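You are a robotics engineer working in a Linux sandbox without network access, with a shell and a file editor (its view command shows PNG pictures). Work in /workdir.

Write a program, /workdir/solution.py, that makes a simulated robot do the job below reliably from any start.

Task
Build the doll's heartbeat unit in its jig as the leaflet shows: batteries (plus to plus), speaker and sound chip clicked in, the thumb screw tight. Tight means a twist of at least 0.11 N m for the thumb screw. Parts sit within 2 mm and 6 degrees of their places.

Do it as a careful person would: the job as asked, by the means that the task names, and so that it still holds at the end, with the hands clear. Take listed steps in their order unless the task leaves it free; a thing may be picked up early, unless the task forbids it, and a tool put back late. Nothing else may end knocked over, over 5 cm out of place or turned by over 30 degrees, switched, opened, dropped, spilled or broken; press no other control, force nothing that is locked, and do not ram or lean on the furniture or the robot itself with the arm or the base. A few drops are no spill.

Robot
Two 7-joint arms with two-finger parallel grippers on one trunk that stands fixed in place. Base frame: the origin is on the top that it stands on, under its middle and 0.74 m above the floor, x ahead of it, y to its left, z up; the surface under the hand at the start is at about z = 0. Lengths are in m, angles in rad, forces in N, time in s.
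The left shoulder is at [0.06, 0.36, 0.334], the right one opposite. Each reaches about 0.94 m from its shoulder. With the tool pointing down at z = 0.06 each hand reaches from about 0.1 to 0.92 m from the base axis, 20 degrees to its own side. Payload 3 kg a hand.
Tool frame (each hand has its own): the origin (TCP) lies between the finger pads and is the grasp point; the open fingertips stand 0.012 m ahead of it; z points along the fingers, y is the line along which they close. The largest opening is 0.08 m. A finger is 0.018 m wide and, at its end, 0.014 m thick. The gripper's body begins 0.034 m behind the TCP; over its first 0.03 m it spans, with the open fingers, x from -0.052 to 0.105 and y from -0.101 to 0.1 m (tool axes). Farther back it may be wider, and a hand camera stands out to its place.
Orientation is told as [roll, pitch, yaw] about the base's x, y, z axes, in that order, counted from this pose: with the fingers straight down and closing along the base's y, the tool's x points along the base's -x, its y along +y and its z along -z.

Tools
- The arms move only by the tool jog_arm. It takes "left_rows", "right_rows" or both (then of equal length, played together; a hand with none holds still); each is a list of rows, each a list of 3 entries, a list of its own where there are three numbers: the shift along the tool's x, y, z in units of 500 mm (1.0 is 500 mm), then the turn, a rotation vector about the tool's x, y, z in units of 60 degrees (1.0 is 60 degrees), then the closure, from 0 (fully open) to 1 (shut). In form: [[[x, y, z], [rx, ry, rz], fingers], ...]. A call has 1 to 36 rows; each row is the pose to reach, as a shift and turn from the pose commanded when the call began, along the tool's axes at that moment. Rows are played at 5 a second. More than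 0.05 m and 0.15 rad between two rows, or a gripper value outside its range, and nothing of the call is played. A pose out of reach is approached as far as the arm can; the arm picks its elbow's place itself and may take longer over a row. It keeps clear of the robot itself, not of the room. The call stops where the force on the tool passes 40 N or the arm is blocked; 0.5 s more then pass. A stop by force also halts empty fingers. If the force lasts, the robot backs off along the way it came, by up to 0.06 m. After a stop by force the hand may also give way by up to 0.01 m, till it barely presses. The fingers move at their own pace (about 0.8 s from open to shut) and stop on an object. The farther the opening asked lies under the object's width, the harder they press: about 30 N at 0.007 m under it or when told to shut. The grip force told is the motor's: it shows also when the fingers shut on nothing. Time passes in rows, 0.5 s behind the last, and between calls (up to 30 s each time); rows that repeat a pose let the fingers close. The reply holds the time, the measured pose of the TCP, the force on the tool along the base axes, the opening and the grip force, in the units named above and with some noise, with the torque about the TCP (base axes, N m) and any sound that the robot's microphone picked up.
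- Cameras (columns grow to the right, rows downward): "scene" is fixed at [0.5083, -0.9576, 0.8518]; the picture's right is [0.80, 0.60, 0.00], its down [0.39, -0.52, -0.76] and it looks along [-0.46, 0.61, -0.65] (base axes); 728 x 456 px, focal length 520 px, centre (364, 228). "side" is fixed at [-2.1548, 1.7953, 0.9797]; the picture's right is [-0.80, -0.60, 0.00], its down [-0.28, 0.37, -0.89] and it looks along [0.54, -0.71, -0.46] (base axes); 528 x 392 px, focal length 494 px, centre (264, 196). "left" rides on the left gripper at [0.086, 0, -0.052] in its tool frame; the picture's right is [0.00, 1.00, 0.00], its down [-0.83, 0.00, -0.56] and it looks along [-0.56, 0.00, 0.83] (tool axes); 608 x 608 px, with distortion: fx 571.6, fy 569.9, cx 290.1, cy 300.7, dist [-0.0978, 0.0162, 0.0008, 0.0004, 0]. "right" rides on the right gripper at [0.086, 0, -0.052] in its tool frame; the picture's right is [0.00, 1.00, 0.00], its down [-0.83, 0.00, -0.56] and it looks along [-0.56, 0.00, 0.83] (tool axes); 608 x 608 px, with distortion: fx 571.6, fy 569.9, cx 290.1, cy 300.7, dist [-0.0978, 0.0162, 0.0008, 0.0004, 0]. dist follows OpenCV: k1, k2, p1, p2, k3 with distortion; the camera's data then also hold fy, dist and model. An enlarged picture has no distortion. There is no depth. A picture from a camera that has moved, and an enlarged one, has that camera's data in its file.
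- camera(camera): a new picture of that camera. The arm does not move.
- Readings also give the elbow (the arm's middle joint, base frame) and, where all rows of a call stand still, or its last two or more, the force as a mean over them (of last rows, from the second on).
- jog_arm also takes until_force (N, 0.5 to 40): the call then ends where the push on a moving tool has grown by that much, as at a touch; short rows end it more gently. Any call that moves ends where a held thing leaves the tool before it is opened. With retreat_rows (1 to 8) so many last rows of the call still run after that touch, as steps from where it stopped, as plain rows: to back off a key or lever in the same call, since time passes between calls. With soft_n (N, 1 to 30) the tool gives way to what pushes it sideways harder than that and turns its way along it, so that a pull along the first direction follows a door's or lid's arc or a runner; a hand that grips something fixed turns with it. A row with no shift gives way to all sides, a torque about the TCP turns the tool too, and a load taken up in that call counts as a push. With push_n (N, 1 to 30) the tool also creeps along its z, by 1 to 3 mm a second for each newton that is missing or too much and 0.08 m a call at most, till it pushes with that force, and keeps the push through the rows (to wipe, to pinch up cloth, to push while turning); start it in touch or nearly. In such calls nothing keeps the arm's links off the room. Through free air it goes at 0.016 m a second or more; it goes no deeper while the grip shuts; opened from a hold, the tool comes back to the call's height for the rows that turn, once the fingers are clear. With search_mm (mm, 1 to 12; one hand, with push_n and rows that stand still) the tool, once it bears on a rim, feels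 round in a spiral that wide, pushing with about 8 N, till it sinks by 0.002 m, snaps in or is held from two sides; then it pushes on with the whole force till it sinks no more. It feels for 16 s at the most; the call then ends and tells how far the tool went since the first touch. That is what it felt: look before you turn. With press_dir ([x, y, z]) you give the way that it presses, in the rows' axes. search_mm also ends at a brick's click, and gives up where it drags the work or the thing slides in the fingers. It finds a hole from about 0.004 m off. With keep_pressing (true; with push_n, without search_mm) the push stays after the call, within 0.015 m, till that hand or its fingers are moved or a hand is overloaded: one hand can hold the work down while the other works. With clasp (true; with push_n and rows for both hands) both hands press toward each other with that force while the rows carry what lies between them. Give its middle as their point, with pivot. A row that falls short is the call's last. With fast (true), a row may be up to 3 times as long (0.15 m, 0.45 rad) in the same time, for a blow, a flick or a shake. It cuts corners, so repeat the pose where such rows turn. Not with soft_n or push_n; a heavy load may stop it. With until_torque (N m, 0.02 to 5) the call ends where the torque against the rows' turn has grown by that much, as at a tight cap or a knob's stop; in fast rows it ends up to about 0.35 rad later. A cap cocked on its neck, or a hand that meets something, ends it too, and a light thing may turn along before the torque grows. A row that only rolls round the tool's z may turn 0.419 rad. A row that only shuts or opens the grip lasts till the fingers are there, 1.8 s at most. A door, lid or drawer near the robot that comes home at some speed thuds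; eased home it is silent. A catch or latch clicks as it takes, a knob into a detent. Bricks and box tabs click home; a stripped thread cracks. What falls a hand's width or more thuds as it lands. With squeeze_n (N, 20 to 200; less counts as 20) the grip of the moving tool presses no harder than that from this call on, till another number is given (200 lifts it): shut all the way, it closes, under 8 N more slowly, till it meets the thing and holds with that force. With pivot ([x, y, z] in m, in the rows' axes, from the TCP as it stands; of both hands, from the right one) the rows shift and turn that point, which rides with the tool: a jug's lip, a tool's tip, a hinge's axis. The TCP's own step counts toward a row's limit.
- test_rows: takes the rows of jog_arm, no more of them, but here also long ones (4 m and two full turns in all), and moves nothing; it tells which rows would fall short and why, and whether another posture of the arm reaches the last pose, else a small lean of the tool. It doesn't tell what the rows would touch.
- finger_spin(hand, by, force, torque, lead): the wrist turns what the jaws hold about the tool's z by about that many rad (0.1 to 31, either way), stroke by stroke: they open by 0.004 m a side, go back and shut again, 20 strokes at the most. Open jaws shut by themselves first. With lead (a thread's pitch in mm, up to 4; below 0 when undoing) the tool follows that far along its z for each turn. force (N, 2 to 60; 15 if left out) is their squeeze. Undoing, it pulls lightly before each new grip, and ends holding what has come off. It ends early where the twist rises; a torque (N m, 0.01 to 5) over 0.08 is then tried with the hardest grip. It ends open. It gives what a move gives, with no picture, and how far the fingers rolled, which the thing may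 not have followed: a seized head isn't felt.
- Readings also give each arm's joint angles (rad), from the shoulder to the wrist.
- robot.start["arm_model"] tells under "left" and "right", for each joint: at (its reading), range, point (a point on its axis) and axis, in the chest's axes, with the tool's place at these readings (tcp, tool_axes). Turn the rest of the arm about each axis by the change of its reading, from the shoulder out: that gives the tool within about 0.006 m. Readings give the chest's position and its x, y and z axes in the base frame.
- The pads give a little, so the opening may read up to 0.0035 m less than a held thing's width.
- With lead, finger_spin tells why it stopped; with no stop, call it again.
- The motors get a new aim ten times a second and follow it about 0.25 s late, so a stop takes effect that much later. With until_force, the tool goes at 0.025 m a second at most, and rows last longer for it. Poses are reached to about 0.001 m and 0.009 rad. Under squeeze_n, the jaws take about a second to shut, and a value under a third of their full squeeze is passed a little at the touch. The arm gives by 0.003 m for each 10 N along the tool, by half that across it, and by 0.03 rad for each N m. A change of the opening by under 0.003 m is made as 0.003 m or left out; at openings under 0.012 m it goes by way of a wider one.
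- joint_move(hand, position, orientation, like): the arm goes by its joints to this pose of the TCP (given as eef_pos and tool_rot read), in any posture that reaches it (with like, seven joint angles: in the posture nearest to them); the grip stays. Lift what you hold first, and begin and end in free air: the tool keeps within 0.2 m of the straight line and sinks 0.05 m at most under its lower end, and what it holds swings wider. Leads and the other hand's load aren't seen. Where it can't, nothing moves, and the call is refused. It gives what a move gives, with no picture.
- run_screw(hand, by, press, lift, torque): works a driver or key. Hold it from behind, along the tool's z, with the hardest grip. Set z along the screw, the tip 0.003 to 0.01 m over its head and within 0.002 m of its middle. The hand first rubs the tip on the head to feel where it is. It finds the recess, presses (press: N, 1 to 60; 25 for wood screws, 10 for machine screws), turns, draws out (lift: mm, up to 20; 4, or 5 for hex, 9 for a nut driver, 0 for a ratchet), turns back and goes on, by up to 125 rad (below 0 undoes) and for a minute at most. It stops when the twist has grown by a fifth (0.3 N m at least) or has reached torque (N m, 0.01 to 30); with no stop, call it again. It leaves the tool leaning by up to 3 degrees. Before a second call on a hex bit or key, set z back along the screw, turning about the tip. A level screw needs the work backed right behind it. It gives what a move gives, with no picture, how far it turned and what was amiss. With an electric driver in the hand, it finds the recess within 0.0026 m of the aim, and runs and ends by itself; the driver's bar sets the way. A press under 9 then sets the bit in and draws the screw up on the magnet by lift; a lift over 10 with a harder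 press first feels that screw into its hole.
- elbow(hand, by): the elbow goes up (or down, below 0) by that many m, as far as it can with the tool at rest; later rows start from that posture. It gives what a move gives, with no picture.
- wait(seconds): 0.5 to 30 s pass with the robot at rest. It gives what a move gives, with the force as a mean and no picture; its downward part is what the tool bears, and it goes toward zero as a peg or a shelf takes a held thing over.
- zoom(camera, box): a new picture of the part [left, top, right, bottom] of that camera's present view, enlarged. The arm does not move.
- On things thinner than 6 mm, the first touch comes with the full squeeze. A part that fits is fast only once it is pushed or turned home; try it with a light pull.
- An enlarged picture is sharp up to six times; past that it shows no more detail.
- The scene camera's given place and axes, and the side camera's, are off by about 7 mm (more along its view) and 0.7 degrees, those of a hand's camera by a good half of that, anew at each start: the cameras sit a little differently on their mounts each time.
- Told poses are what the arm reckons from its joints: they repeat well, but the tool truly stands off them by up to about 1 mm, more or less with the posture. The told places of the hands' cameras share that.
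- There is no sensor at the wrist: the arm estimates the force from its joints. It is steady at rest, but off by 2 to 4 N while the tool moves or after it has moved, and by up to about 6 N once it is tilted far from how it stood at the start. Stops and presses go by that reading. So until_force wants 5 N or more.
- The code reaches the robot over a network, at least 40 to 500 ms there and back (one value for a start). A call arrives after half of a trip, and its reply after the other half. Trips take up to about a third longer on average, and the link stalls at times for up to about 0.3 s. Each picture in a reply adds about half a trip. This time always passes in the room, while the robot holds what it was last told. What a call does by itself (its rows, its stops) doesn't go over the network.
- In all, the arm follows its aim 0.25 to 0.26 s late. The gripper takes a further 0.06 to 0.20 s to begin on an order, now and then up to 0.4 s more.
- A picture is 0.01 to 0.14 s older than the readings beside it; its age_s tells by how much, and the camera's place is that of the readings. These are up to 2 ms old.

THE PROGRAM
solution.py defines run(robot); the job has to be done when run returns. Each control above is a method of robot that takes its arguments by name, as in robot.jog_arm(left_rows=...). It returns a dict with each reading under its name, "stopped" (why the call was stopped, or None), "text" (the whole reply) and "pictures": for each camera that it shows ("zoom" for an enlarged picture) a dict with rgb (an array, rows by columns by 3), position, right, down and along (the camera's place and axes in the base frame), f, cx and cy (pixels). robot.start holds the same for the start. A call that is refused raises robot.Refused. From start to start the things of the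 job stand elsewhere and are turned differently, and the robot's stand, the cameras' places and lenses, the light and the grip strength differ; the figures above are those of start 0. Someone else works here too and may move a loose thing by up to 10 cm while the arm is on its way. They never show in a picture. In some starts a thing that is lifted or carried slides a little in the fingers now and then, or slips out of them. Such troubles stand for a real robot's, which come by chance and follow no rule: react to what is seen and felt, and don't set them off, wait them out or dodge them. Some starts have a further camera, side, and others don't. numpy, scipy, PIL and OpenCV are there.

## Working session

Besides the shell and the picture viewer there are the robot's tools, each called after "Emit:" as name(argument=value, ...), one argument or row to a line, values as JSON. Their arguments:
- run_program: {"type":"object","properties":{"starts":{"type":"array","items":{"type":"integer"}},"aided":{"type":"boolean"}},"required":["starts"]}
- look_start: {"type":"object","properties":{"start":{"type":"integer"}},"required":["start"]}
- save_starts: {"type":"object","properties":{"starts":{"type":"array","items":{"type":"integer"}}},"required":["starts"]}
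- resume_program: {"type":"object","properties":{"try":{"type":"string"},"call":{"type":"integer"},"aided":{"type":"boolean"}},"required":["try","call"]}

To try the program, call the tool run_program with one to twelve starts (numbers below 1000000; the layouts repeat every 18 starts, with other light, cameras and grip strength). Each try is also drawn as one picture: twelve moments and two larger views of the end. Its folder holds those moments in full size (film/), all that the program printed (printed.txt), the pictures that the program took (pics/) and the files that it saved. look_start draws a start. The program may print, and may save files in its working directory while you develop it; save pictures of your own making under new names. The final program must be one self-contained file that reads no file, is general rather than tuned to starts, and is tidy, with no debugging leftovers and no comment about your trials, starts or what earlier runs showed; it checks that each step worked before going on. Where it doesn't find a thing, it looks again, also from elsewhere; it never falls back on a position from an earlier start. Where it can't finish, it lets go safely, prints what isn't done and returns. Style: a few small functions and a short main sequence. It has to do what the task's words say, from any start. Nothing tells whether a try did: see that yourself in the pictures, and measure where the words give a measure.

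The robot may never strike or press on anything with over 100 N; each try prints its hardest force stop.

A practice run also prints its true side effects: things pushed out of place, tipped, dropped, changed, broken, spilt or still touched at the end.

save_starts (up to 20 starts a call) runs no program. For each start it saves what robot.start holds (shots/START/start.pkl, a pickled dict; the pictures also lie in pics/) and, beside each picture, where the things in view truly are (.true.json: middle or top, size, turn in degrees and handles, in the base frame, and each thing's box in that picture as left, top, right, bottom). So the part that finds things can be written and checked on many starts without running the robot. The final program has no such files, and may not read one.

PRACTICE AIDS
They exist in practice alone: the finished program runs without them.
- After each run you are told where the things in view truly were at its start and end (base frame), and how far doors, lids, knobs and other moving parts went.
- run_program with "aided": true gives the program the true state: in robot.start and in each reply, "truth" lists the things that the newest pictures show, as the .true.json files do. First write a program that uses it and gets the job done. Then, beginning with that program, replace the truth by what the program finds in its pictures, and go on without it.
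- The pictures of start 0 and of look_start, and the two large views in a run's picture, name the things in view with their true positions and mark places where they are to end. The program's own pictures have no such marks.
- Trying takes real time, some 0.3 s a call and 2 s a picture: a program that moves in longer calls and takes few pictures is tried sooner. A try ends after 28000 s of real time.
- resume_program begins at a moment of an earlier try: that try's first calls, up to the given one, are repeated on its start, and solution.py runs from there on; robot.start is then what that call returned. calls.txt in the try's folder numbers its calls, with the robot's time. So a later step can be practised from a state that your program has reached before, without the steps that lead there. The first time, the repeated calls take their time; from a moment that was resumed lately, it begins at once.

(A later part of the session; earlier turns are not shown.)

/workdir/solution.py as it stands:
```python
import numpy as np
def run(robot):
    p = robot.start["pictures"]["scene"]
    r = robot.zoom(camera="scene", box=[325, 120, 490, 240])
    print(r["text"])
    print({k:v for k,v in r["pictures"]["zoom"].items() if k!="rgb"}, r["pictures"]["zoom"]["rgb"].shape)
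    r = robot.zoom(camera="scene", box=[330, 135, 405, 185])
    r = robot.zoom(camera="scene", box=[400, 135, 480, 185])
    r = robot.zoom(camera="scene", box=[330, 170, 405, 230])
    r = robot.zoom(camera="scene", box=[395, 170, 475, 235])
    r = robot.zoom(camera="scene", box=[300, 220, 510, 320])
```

View /tmp/a.png

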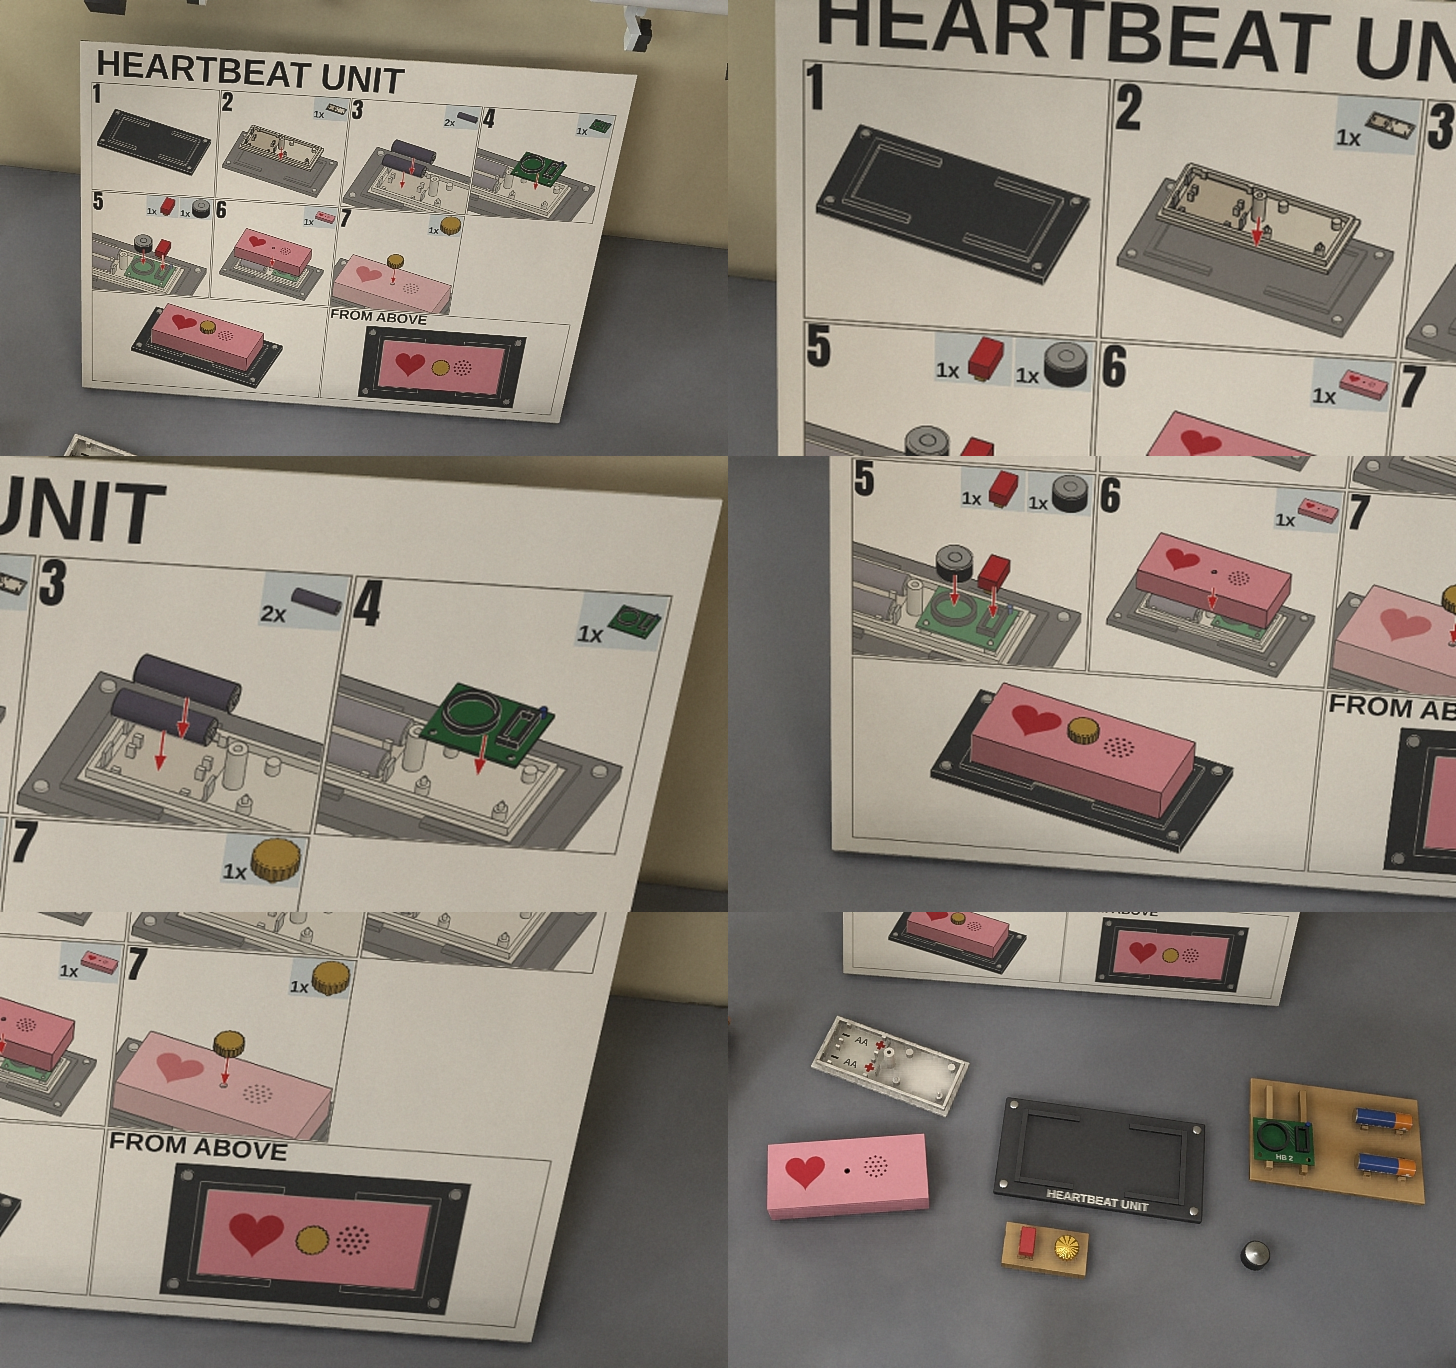

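```bash
mkdir -p /workdir/dev && cd /workdir/dev && cat > kin.py <<'EOF'
import numpy as np, pickle
from scipy.spatial.transform import Rotation as Rot
from scipy.optimize import least_squares
st=pickle.load(open('/workdir/shots/0/start.pkl','rb'))
R0=np.diag([-1.,1,-1])
def fk(hand,q):
    m=st['arm_model'][hand]
    R=np.eye(3);t=np.zeros(3);pts=[]
    for a,p,ax,qq in zip(m['at'],m['point'],m['axis'],q):
        p=np.array(p);ax=np.array(ax);ax=ax/np.linalg.norm(ax)
        pts.append(R@p+t+[0,0,.334])
        Ri=Rot.from_rotvec(ax*(qq-a)).as_matrix()
        t=R@(p-Ri@p)+t;R=R@Ri
    return R@np.array(m['tcp'])+t+[0,0,.334], R@np.array(m['tool_axes']).T,pts
def ik(hand,p,R,q0=None):
    m=st['arm_model'][hand];rg=np.array(m['range'])
    if q0 is None:
        s=1 if hand=='right' else -1
        az=np.arctan2(p[1]+s*.36,p[0]-.06)*s
        q0=np.array([az,0.2,0,2.5,0,1.5,-0.5])
    def f(q):
        a,b,_=fk(hand,q)
        return np.r_[(a-p)*10,Rot.from_matrix(b@R.T).as_rotvec(),q[2]*0.003]
    r=least_squares(f,np.clip(q0,rg[:,0]+1e-3,rg[:,1]-1e-3),bounds=(rg[:,0],rg[:,1]))
    return r.x,np.linalg.norm(r.fun[:6])
def rpy(r,p,y): return Rot.from_euler('xyz',[r,p,y],degrees=True).as_matrix()@R0
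if __name__=='__main__':
    np.set_printoptions(precision=2,suppress=True)
    for n,p in dict(spk=(.187,-.175,.015),spk2=(.222,-.195,.015),spk3=(.15,-.2,.015),bat=(.318,-.305,.02),batup=(.318,-.305,.12),jig=(.3,-.03,.02),lid=(.108,.061,.02),lid2=(.146,.136,.02),case=(.41,.13,.02),chip=(.2,-.004,.02)).items():
        for h,y in (('right',90),('left',-90)):
            q,e=ik(h,np.array(p),rpy(0,0,y));print(n,h,q,round(e,4))
EOF
python3 kin.py
```

```text
spk right [ 0.64  0.33 -0.    2.81 -2.18 -0.    1.26] 0.0
spk left [ 1.34  0.59 -0.    2.17  0.    0.37 -0.23] 0.0
spk2 right [ 1.37  0.43 -0.79  3.04 -0.98 -0.36  0.01] 0.0
spk2 left [ 1.29  0.64  0.    2.07  0.    0.43 -0.28] 0.0
spk3 right [ 1.23  0.33 -0.    2.81  2.78 -0.   -3.12] 0.0
spk3 left [ 1.41  0.62  0.    2.11  0.    0.41 -0.16] 0.0
bat right [ 0.38  0.27 -0.29  3.04 -0.47 -0.17 -1.01] 0.0
bat left [ 1.2   0.94 -0.    1.45 -0.    0.75 -0.37] 0.0
batup right [ 1.14 -0.86 -1.37  3.04 -1.29  0.89 -0.56] 0.0001
batup left [ 1.2   0.75  0.    1.51 -0.    0.88 -0.37] 0.0
jig right [ 0.94  0.37  0.    2.65 -0.    0.12 -0.63] 0.0
jig left [ 1.02  0.44  0.    2.49  0.    0.21 -0.55] 0.0
lid right [ 1.46  0.39 -0.    2.6  -0.    0.15 -0.11] 0.0
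lid left [ 1.41  0.27  0.    2.95 -0.   -0.08 -0.16] 0.0
lid2 right [ 1.4   0.51 -0.    2.34 -0.    0.29 -0.17] 0.0
lid2 left [ 0.73  0.35  0.7   3.04  0.94 -0.27 -1.09] 0.0
case right [ 0.95  0.68  0.    1.98 -0.    0.48 -0.62] 0.0
case left [ 0.58  0.39  0.    2.62  0.    0.14 -0.99] 0.0
chip right [ 1.2   0.34 -0.    2.72 -0.    0.07 -0.37] 0.0
chip left [ 1.2   0.35 -0.    2.7   0.    0.09 -0.37] 0.0
```

Emit:
look_start(
  start=3,
)

```text
time: 0.0
left_eef_pos: [0.6322, 0.1753, 0.2953]
left_tool_rot: [0.0, 0.002, 0.0]
left_contact_force: [0.0, 0.0, 0.0]
left_moment: [0.0, 0.0, 0.0]
left_grip_width: 0.0799
left_grip_force: 0.0
left_joint angles: [0.225, 0.194, 0.093, 1.916, -0.021, 1.033, 0.326]
left_elbow: [0.1962, 0.321, 0.6278]
right_eef_pos: [0.6262, -0.2441, 0.2997]
right_tool_rot: [0.0, 0.0, 0.0]
right_contact_force: [0.0, 0.0, 0.0]
right_moment: [0.0, 0.0, 0.0]
right_grip_width: 0.0799
right_grip_force: 0.0
right_joint angles: [0.113, 0.12, 0.093, 2.004, -0.012, 1.019, 0.211]
right_elbow: [0.178, -0.339, 0.6382]
chest position: [-0.0, 0.0002, 0.3341]
chest axes: [[1.0, 0.0, 0.0], [0.0, 1.0, 0.0], [0.0, 0.0, 1.0]]
head pan, tilt: [0.154, 1.049]
pictures: runs/003_start3/pics/000_scene.png, runs/003_start3/pics/000_right.png, runs/003_start3/pics/000_left.png, runs/003_start3/pics/000_side.png
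```

View /workdir/runs/003_start3/pics/000_scene.png

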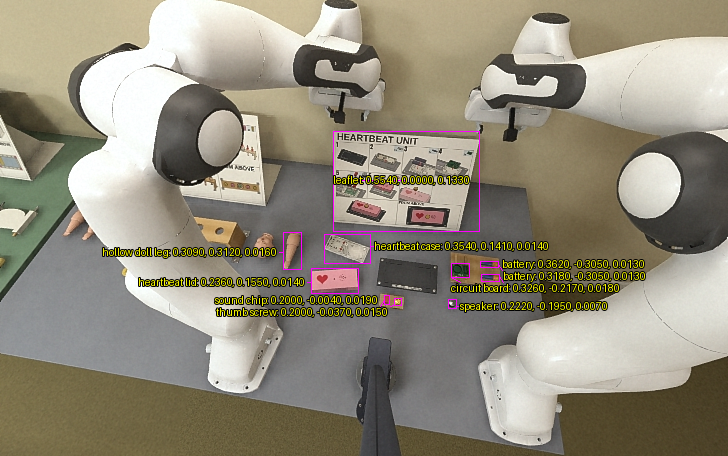

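```bash
cd /workdir/dev && cat > lib0.py <<'EOF'
import numpy as np, pickle, time
from scipy.spatial.transform import Rotation as Rot
R0=np.diag([-1.,1,-1])
CAM=np.array([0.086,0,-0.052])
np.set_printoptions(precision=4,suppress=True,linewidth=200)
def rpy(r,p,y): return Rot.from_euler('xyz',[r,p,y],degrees=True).as_matrix()@R0
LOG=[]
class Arm:
    def __init__(s,robot,name):
        s.robot,s.name=robot,name; s.grip=0.; s.read(robot.start); s.cp,s.cR=s.p.copy(),s.R.copy()
    def read(s,r):
        s.r=r; n=s.name
        s.p=np.array(r[n+'_eef_pos']); s.R=Rot.from_euler('xyz',r[n+'_tool_rot']).as_matrix()@R0
        s.w=r[n+'_grip_width']; s.F=np.array(r[n+'_contact_force']); s.q=np.array(r[n+'_joint angles'])
    def move(s,p=None,R=None,grip=None,step=0.04,hold=0,**kw):
        p=s.cp if p is None else np.array(p,float); R=s.cR if R is None else R
        if grip is not None: s.grip=grip
        d=s.cR.T@(p-s.cp); rv=Rot.from_matrix(s.cR.T@R).as_rotvec()
        n=int(max(1,np.ceil(np.linalg.norm(d)/step),np.ceil(np.linalg.norm(rv)/0.14)))
        rows=[[list(d*k/n/0.5),list(rv*k/n/(np.pi/3)),s.grip] for k in list(range(1,n+1))+[n]*hold]
        r=s.robot.jog_arm(**{s.name+'_rows':rows},**kw)
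        s.read(r); s.cp,s.cR=p.copy(),R.copy()
        e=s.p-p; er=Rot.from_matrix(s.R@R.T).as_rotvec()
        print(s.name,'t',r['time'],'p',s.p,'err mm',np.round(e*1e3,1),'rot',np.round(er,3),'F',s.F,'w',s.w,'q',np.round(s.q,2),r['stopped'],list(r.get('pictures',{})))
        if r['stopped'] or np.linalg.norm(e)>0.004: s.cp,s.cR=s.p.copy(),s.R.copy()
        return r
    def view(s,target,dist,yaw,tilt):
        "camera axis through target; tilt=0: tool upright, 34: camera straight down"
        R=rpy(0,0,yaw)@Rot.from_euler('y',tilt,degrees=True).as_matrix()
        along=R@np.array([-0.5592,0,0.829])
        return s.move(np.array(target)-along*dist-R@CAM,R,hold=1)
    def snap(s,tag,box=None):
        r=s.robot.camera(camera=s.name) if box is None else s.robot.zoom(camera=s.name,box=box)
        pic=r['pictures'][s.name if box is None else 'zoom']
        LOG.append(dict(tag=tag,hand=s.name,pic=pic,p=s.p.copy(),R=s.R.copy(),q=s.q.copy(),w=s.w,truth=r.get('truth')))
        return r
def save(): pickle.dump(LOG,open('log.pkl','wb'))
EOF
cat > ex1.py <<'EOF'
def run(robot):
    L,R=Arm(robot,'left'),Arm(robot,'right')
    r=L.move([L.p[0],L.p[1],0.37]); print(r['text'])
    L.move([0.42,0.45,0.37]); L.move([0.30,0.68,0.37],rpy(0,0,0))
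    R.move([R.p[0],R.p[1],0.37]); R.move([0.40,-0.2,0.35],rpy(0,0,45))
    R.view([0.28,0.0,0],0.42,90,34); r=R.snap('over'); print(r['text'])
    R.view([0.30,-0.04,0],0.20,90,34); R.snap('jig_top')
    R.view([0.30,-0.04,0],0.20,90,0); R.snap('jig_obl')
    R.view([0.30,-0.04,0],0.20,45,0); R.snap('jig_obl45')
    R.view([0.30,-0.04,0],0.20,135,0); R.snap('jig_obl135')
    R.view([0.354,0.141,0.01],0.18,77,34); R.snap('case_top')
    R.snap('case_top_z1',[140,60,440,360]); R.snap('case_top_z2',[140,260,440,560])
    R.view([0.354,0.141,0.01],0.18,77,0); R.snap('case_obl')
    R.view([0.354,0.141,0.01],0.20,30,0); R.snap('case_obl30')
    R.view([0.236,0.155,0.02],0.18,103,34); R.snap('lid_top')
    R.view([0.236,0.155,0.02],0.20,70,0); R.snap('lid_obl')
    R.move([0.40,-0.2,0.35],rpy(0,0,45)); R.move([0.42,-0.45,0.37],rpy(0,0,0)); R.move([0.30,-0.68,0.37])
    L.move([0.42,0.45,0.37]); L.move([0.40,0.2,0.35],rpy(0,0,-45))
    L.view([0.28,-0.1,0],0.42,-90,34); L.snap('over')
    L.view([0.34,-0.26,0.01],0.20,-90,34); L.snap('tray_top')
    L.view([0.326,-0.217,0.015],0.15,-90,34); L.snap('board_top'); L.snap('board_top_z',[160,170,420,430])
    L.view([0.326,-0.217,0.015],0.15,-90,0); L.snap('board_obl')
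    L.view([0.326,-0.217,0.015],0.15,-30,0); L.snap('board_obl2')
    L.view([0.34,-0.305,0.015],0.15,-90,0); L.snap('bat_obl')
    L.view([0.34,-0.305,0.015],0.15,-30,0); L.snap('bat_obl2')
    L.view([0.222,-0.195,0.01],0.15,-90,0); L.snap('spk_obl'); L.snap('spk_obl_z',[210,220,370,380])
    L.view([0.2,-0.02,0.015],0.15,-90,34); L.snap('small_top');L.snap('small_top_z',[140,150,440,450])
    L.view([0.2,-0.02,0.015],0.15,-90,0); L.snap('small_obl')
    L.view([0.2,-0.02,0.015],0.15,-30,-15); L.snap('small_obl2')
    save()
EOF
cat lib0.py ex1.py > ../solution.py; python3 -c "
exec(open('lib0.py').read())
R=rpy(0,0,90)@Rot.from_euler('y',34,degrees=True).as_matrix(); print(R@np.array([-0.5592,0,0.829]))"
```

```text
[ 0.  0. -1.]
```

Emit:
run_program(
  starts=[3],
  aided=true,
)

```text
start 3: the program ran to its end; ended at 80 s after 57 calls; force stops 0; side effects: none; picture: runs/004_start3/film.png
truly, at the start (base frame, m): heartbeat case middle [0.354, 0.141, 0.014], turned -103.0 degrees; circuit board middle [0.326, -0.217, 0.018], turned -88.0 degrees; heartbeat lid middle [0.236, 0.155, 0.014], turned -77.0 degrees; battery middle [0.318, -0.305, 0.013], turned -90.0 degrees; battery middle [0.362, -0.305, 0.013], turned -90.0 degrees; speaker middle [0.222, -0.195, 0.007], turned -107.0 degrees; sound chip middle [0.2, -0.004, 0.019], turned -90.0 degrees; thumb screw middle [0.2, -0.037, 0.015], turned -90.0 degrees; leaflet middle [0.554, 0.0, 0.133], turned -86.0 degrees; hollow doll leg middle [0.309, 0.312, 0.016], turned -90.0 degrees
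truly, at the end (base frame, m): heartbeat case middle [0.354, 0.141, 0.014], turned -103.0 degrees; circuit board middle [0.326, -0.217, 0.018], turned -88.0 degrees; heartbeat lid middle [0.236, 0.155, 0.014], turned -77.0 degrees; battery middle [0.318, -0.305, 0.013], turned -90.0 degrees; battery middle [0.362, -0.305, 0.013], turned -90.0 degrees; speaker middle [0.222, -0.195, 0.007], turned -107.0 degrees; sound chip middle [0.2, -0.004, 0.019], turned -90.0 degrees; thumb screw middle [0.2, -0.037, 0.015], turned -90.0 degrees; hollow doll leg middle [0.309, 0.312, 0.016], turned -90.0 degrees; leaflet middle [0.554, 0.0, 0.133], turned -86.0 degrees; hollow doll head middle [0.31, 0.395, 0.031], turned -90.0 degrees
007  0.004 -0.005] F [-0.7  1.4 -1.9] w 0.0799 q [-1.98  1.31  2.19  2.43 -0.92  1.74  0.6 ] None []
right t 45.2 p [ 0.2996 -0.6805  0.3693] err mm [-0.4 -0.5 -0.7] rot [ 0.004 -0.    -0.003] F [ 1.   1.4 -0.7] w 0.0799 q [-2.43  1.51  2.17  2.34 -1.08  1.94  0.02] None []
left t 48.1 p [0.4193 0.4505 0.3695] err mm [-0.7  0.5 -0.5] rot [0.    0.002 0.   ] F [ 0.6  0.4 -0.2] w 0.0799 q [-0.03 -0.59 -0.19  2.53 -0.11  1.2  -0.15] None []
left t 50.3 p [0.3995 0.201  0.3499] err mm [-0.5  1.  -0.1] rot [ 0.003 -0.    -0.002] F [-0.5  0.3 -0.1] w 0.0799 q [ 0.37 -0.55  0.06  2.56  0.03  1.13 -0.38] None []
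left t 54.0 p [ 0.2798 -0.1425  0.3282] err mm [-0.2 -0.3 -0.6] rot [-0.003  0.002  0.003] F [-1.2  1.4  0. ] w 0.0799 q [ 0.79  0.42  0.55  1.53 -0.34  1.83 -0.2 ] None []
left t 56.5 p [ 0.3278 -0.2704  0.1596] err mm [-12.2  31.8  40.8] rot [-0.001  0.002  0.   ] F [-1.3 -0.3  0.7] w 0.0799 q [ 1.14  1.28  0.36  0.44 -0.51  2.01 -0.3 ] None []
left t 58.4 p [ 0.3264 -0.2587  0.0736] err mm [ 0.4  0.5 -0.2] rot [-0.    -0.007 -0.   ] F [-1.6 -0.6  1.6] w 0.0799 q [ 1.06  1.21  0.35  0.81 -0.5   1.74 -0.21] None []
left t 60.9 p [ 0.3264 -0.2185  0.0879] err mm [0.4 0.6 0.6] rot [ 0.003 -0.004 -0.001] F [-0.4  0.2 -0.2] w 0.0799 q [ 0.67  0.68  0.5   1.85 -0.48  0.73 -0.13] None []
left t 63.7 p [ 0.3286 -0.2181  0.0879] err mm [ 0.8 -0.   0.6] rot [ 0.003 -0.004 -0.001] F [-0.6  0.1  0.9] w 0.0799 q [ 0.85  0.64  0.31  1.86 -0.29  0.69  0.8 ] None []
left t 66.5 p [ 0.3411 -0.3065  0.0877] err mm [1.1 0.6 0.4] rot [-0.    -0.002 -0.003] F [-0.8  1.7  0.9] w 0.0799 q [ 0.81  0.91  0.47  1.42 -0.47  0.92 -0.16] None []
left t 69.4 p [ 0.3422 -0.306   0.0879] err mm [0.4 0.1 0.6] rot [ 0.001 -0.003  0.002] F [-1.   0.3  0.9] w 0.0799 q [ 0.95  0.87  0.28  1.44 -0.28  0.88  0.8 ] None []
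left t 72.2 p [ 0.2221 -0.1962  0.0821] err mm [ 0.1  0.9 -0.3] rot [-0.003  0.    -0.   ] F [-0.5 -0.3  1.6] w 0.0799 q [ 0.76  0.56  0.51  2.09 -0.48  0.6   0.04] None []
left t 74.7 p [ 0.2009 -0.0621  0.0737] err mm [ 0.9  0.1 -0.1] rot [ 0.001 -0.006 -0.004] F [-1.9 -1.2  1.4] w 0.0799 q [ 0.81  0.52  0.5   2.13 -0.41  1.18  0.04] None []
left t 77.2 p [ 0.2007 -0.0219  0.0874] err mm [0.7 0.2 0.1] rot [ 0.004 -0.005 -0.002] F [-0.4 -0.8  0.3] w 0.0799 q [ 0.57  0.17  0.58  2.69 -0.32  0.33 -0.12] None []
left t 80.0 p [ 0.186  -0.0115  0.0856] err mm [0.4 0.2 0.2] rot [-0.003 -0.001  0.001] F [1.9 0.8 0.6] w 0.0799 q [ 1.09  0.13  0.02  2.73 -1.2   0.16  1.77] None []
```

```bash
cd /workdir/runs/004_start3; ls; head -50 printed.txt | cut -c1-220; cat > /workdir/dev/mont.py <<'EOF'
import sys,pickle,numpy as np
from PIL import Image,ImageDraw
def mont(ims,out,cols=2,size=None,labels=None):
    ims=[Image.fromarray(i) if isinstance(i,np.ndarray) else i for i in ims]
    if size: ims=[i.resize(size,Image.LANCZOS) for i in ims]
    W=max(i.size[0] for i in ims);H=max(i.size[1] for i in ims)
    im=Image.new('RGB',(W*cols,H*((len(ims)+cols-1)//cols)))
    d=ImageDraw.Draw(im)
    for k,i in enumerate(ims):
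        im.paste(i,((k%cols)*W,(k//cols)*H))
        if labels: d.text(((k%cols)*W+3,(k//cols)*H+3),str(labels[k]),fill=(255,255,0))
    im.save(out)
if __name__=='__main__':
    L=pickle.load(open(sys.argv[1],'rb'))
    if len(sys.argv)==2:
        print([(i,l['tag']) for i,l in enumerate(L)])
    else:
        idx=[int(a) for a in sys.argv[2:]]
        mont([L[i]['pic']['rgb'] for i in idx],'/tmp/a.png',2,labels=[(i,L[i]['tag']) for i in idx])
EOF
python3 /workdir/dev/mont.py log.pkl;  python3 /workdir/dev/mont.py log.pkl 0 1 2 4
```

```text
calls.txt
film
film.png
log.pkl
pics
printed.txt
solution.py
left t 1.1 p [0.6317 0.1756 0.3708] err mm [-0.5  0.3  0.8] rot [ 0.    -0.002  0.   ] F [ 0.5 -0.1 -0.9] w 0.0799 q [ 0.22  0.14  0.09  1.8  -0.01  1.21  0.32] None []
time: 1.1
left_eef_pos: [0.6317, 0.1756, 0.3708]
left_tool_rot: [0.0, 0.0, 0.0]
left_contact_force: [0.5, -0.1, -0.9]
left_moment: [0.05, 0.03, -0.07]
left_grip_width: 0.0799
left_grip_force: 0.2
left_joint angles: [0.223, 0.136, 0.094, 1.796, -0.014, 1.211, 0.321]
left_elbow: [0.179, 0.325, 0.6359]
right_eef_pos: [0.6262, -0.244, 0.2996]
right_tool_rot: [0.0, 0.0, 0.0]
right_contact_force: [0.2, 0.0, 0.1]
right_moment: [-0.01, 0.02, 0.0]
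right_grip_width: 0.0799
right_grip_force: 0.2
right_joint angles: [0.113, 0.12, 0.093, 2.004, -0.012, 1.019, 0.211]
right_elbow: [0.178, -0.339, 0.6382]
left joints allow a turn about the tool's z of: [4.014, -1.745]
chest position: [-0.0, 0.0002, 0.3341]
chest axes: [[1.0, 0.0, 0.0], [0.0, 1.0, 0.0], [0.0, 0.0, 1.0]]
head pan, tilt: [0.154, 1.049]
left t 3.5 p [0.4191 0.4503 0.3696] err mm [-0.9  0.3 -0.4] rot [-0.004 -0.004  0.   ] F [ 0.  -0.5  0.4] w 0.0799 q [-0.02 -0.59 -0.2   2.53 -0.11  1.2  -0.14] None []
left t 6.4 p [0.3001 0.68   0.3696] err mm [ 0.1  0.  -0.4] rot [0.    0.002 0.   ] F [-0.1 -1.1  0.5] w 0.0799 q [-0.25 -0.59 -0.59  2.44 -0.34  1.22 -0.64] None []
right t 7.5 p [ 0.6262 -0.2438  0.3703] err mm [0.  0.3 0.3] rot [0. 0. 0.] F [ 0.7  1.6 -1.3] w 0.0799 q [ 0.11  0.06  0.09  1.89 -0.01  1.19  0.21] None []
right t 9.6 p [ 0.3991 -0.1998  0.3498] err mm [-0.9  0.2 -0.2] rot [ 0.001 -0.005 -0.   ] F [ 2.   2.2 -0.6] w 0.0799 q [ 0.29 -0.56  0.13  2.57  0.08  1.13 -0.41] None []
right t 11.8 p [0.2802 0.0426 0.329 ] err mm [0.2 0.4 0.2] rot [-0.001 -0.     0.003] F [ 0.2  1.2 -3.4] w 0.0799 q [ 0.58  0.09  0.61  1.95 -0.26  1.68 -0.32] None []
taken
right t 14.2 p [0.2993 0.002  0.1087] err mm [-0.7 -0.2 -0.1] rot [ 0.001 -0.002  0.003] F [ 0.2  0.5 -1.8] w 0.0799 q [ 0.58  0.39  0.52  2.22 -0.48  1.19 -0.14] None []
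right t 16.4 p [ 0.3001 -0.0659  0.1142] err mm [ 0.1 -0.1  0.4] rot [ 0.002 -0.002  0.003] F [ 0.6  2.4 -1.8] w 0.0799 q [ 0.33 -0.02  0.56  2.79  0.02  0.36 -0.7 ] None []
right t 18.9 p [ 0.2814 -0.0584  0.114 ] err mm [-0.3 -0.1  0.2] rot [-0.004  0.001 -0.   ] F [ 0.   1.6 -2. ] w 0.0799 q [ 0.35 -0.03  0.6   2.81  0.04  0.36  0.12] None []
right t 22.5 p [ 0.3176 -0.058   0.1136] err mm [-0.7  0.3 -0.2] rot [-0.002  0.005  0.001] F [-0.8  1.9  0. ] w 0.0799 q [ 0.3   0.03  0.55  2.74 -0.04  0.38 -1.46] None []
right t 25.5 p [0.3627 0.1824 0.0987] err mm [-0.8  0.3 -0.1] rot [-0.001  0.003  0.005] F [ 0.5  2.3 -0.9] w 0.0799 q [ 0.89  0.92  0.32  1.28 -0.35  1.58 -0.08] None []
right t 28.4 p [0.3502 0.1267 0.1076] err mm [-0.5 -0.   0.4] rot [-0.004 -0.001  0.002] F [ 0.1  2.8 -1.4] w 0.0799 q [ 0.61  0.44  0.41  2.15 -0.31  0.61 -0.1 ] None []
right t 30.8 p [0.331  0.1279 0.1241] err mm [-0.6 -0.2  0.3] rot [ 0.005 -0.001  0.   ] F [ 0.3  2.  -0.5] w 0.0799 q [ 0.76  0.37  0.29  2.19 -0.18  0.6   0.67] None []
right t 35.2 p [0.2362 0.1895 0.1108] err mm [ 9.7 -6.6  2. ] rot [ 0.057 -0.025 -0.123] F [-0.7  2.5 -2.6] w 0.0799 q [ 0.52  1.08  1.1   1.59 -0.96  1.69  0.19] None []
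right t 37.4 p [0.2269 0.1303 0.1336] err mm [-0.3 -0.4 -0.2] rot [ 0.003  0.002 -0.004] F [-0.3  1.3 -1.2] w 0.0799 q [-0.06  0.89  1.33  2.25 -1.11  1.    0.74] None []
right t 40.8 p [ 0.4003 -0.2014  0.3494] err mm [ 0.3 -1.4 -0.6] rot [ 0.005 -0.002  0.004] F [-0.6  1.1 -0.8] w 0.0799 q [-1.43  1.15  2.17  2.49 -0.86  1.56  0.4 ] None []
right t 43.0 p [ 0.4197 -0.4512  0.3697] err mm [-0.3 -1.2 -0.3] rot [ 0.007  0.004 -0.005] F [-0.7  1.4 -1.9] w 0.0799 q [-1.98  1.31  2.19  2.43 -0.92  1.74  0.6 ] None []
right t 45.2 p [ 0.2996 -0.6805  0.3693] err mm [-0.4 -0.5 -0.7] rot [ 0.004 -0.    -0.003] F [ 1.   1.4 -0.7] w 0.0799 q [-2.43  1.51  2.17  2.34 -1.08  1.94  0.02] None []
left t 48.1 p [0.4193 0.4505 0.3695] err mm [-0.7  0.5 -0.5] rot [0.    0.002 0.   ] F [ 0.6  0.4 -0.2] w 0.0799 q [-0.03 -0.59 -0.19  2.53 -0.11  1.2  -0.15] None []
left t 50.3 p [0.3995 0.201  0.3499] err mm [-0.5  1.  -0.1] rot [ 0.003 -0.    -0.002] F [-0.5  0.3 -0.1] w 0.0799 q [ 0.37 -0.55  0.06  2.56  0.03  1.13 -0.38] None []
left t 54.0 p [ 0.2798 -0.1425  0.3282] err mm [-0.2 -0.3 -0.6] rot [-0.003  0.002  0.003] F [-1.2  1.4  0. ] w 0.0799 q [ 0.79  0.42  0.55  1.53 -0.34  1.83 -0.2 ] None []
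left t 56.5 p [ 0.3278 -0.2704  0.1596] err mm [-12.2  31.8  40.8] rot [-0.001  0.002  0.   ] F [-1.3 -0.3  0.7] w 0.0799 q [ 1.14  1.28  0.36  0.44 -0.51  2.01 -0.3 ] None []
left t 58.4 p [ 0.3264 -0.2587  0.0736] err mm [ 0.4  0.5 -0.2] rot [-0.    -0.007 -0.   ] F [-1.6 -0.6  1.6] w 0.0799 q [ 1.06  1.21  0.35  0.81 -0.5   1.74 -0.21] None []
left t 60.9 p [ 0.3264 -0.2185  0.0879] err mm [0.4 0.6 0.6] rot [ 0.003 -0.004 -0.001] F [-0.4  0.2 -0.2] w 0.0799 q [ 0.67  0.68  0.5   1.85 -0.48  0.73 -0.13] None []
left t 63.7 p [ 0.3286 -0.2181  0.0879] err mm [ 0.8 -0.   0.6] rot [ 0.003 -0.004 -0.001] F [-0.6  0.1  0.9] w 0.0799 q [ 0.85  0.64  0.31  1.86 -0.29  0.69  0.8 ] None []
left t 66.5 p [ 0.3411 -0.3065  0.0877] err mm [1.1 0.6 0.4] rot [-0.    -0.002 -0.003] F [-0.8  1.7  0.9] w 0.0799 q [ 0.81  0.91  0.47  1.42 -0.47  0.92 -0.16] None []
left t 69.4 p [ 0.3422 -0.306   0.0879] err mm [0.4 0.1 0.6] rot [ 0.001 -0.003  0.002] F [-1.   0.3  0.9] w 0.0799 q [ 0.95  0.87  0.28  1.44 -0.28  0.88  0.8 ] None []
left t 72.2 p [ 0.2221 -0.1962  0.0821] err mm [ 0.1  0.9 -0.3] rot [-0.003  0.    -0.   ] F [-0.5 -0.3  1.6] w 0.0799 q [ 0.76  0.56  0.51  2.09 -0.48  0.6   0.04] None []
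[(0, 'over'), (1, 'jig_top'), (2, 'jig_obl'), (3, 'jig_obl45'), (4, 'jig_obl135'), (5, 'case_top'), (6, 'case_top_z1'), (7, 'case_top_z2'), (8, 'case_obl'), (9, 'case_obl30'), (10, 'lid_top'), (11, 'lid_obl'), (12, 'over'), (13, 'tray_top'), (14, 'board_top'), (15, 'board_top_z'), (16, 'board_obl'), (17, 'board_obl2'), (18, 'bat_obl'), (19, 'bat_obl2'), (20, 'spk_obl'), (21, 'spk_obl_z'), (22, 'small_top'), (23, 'small_top_z'), (24, 'small_obl'), (25, 'small_obl2')]
```

View /tmp/a.png

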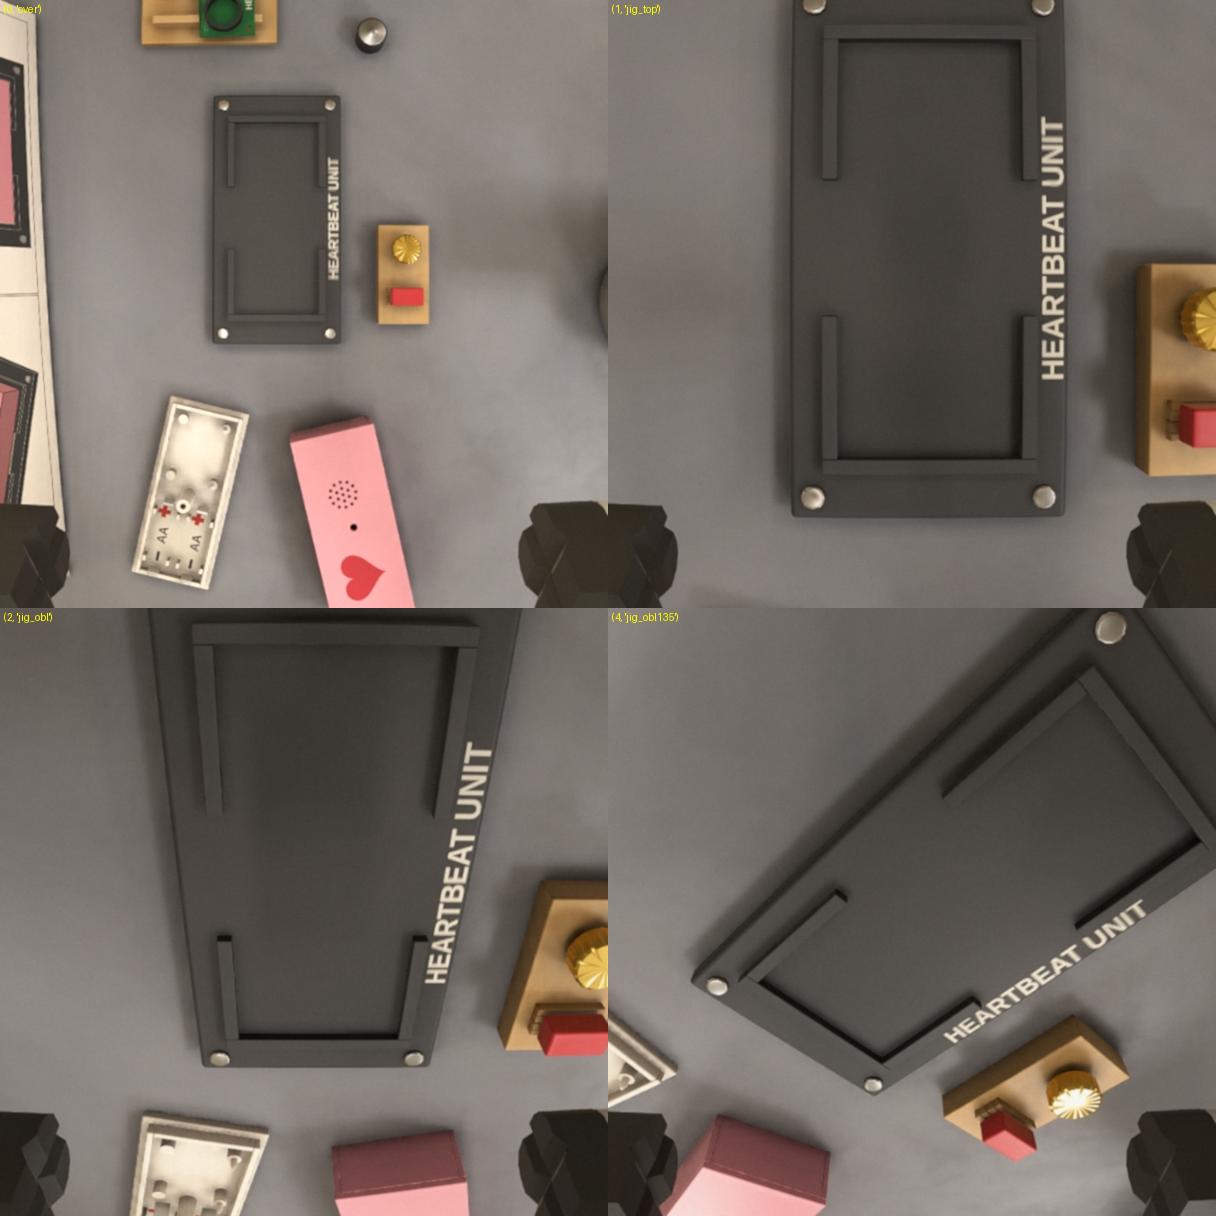

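```bash
cd /workdir/runs/004_start3; python3 /workdir/dev/mont.py log.pkl 6 7 8 9; cp /tmp/a.png /tmp/b.png;  python3 /workdir/dev/mont.py log.pkl 15 16 17 19; cp /tmp/a.png /tmp/c.png; python3 /workdir/dev/mont.py log.pkl 21 23 24 25
```

```text
(no output)
```

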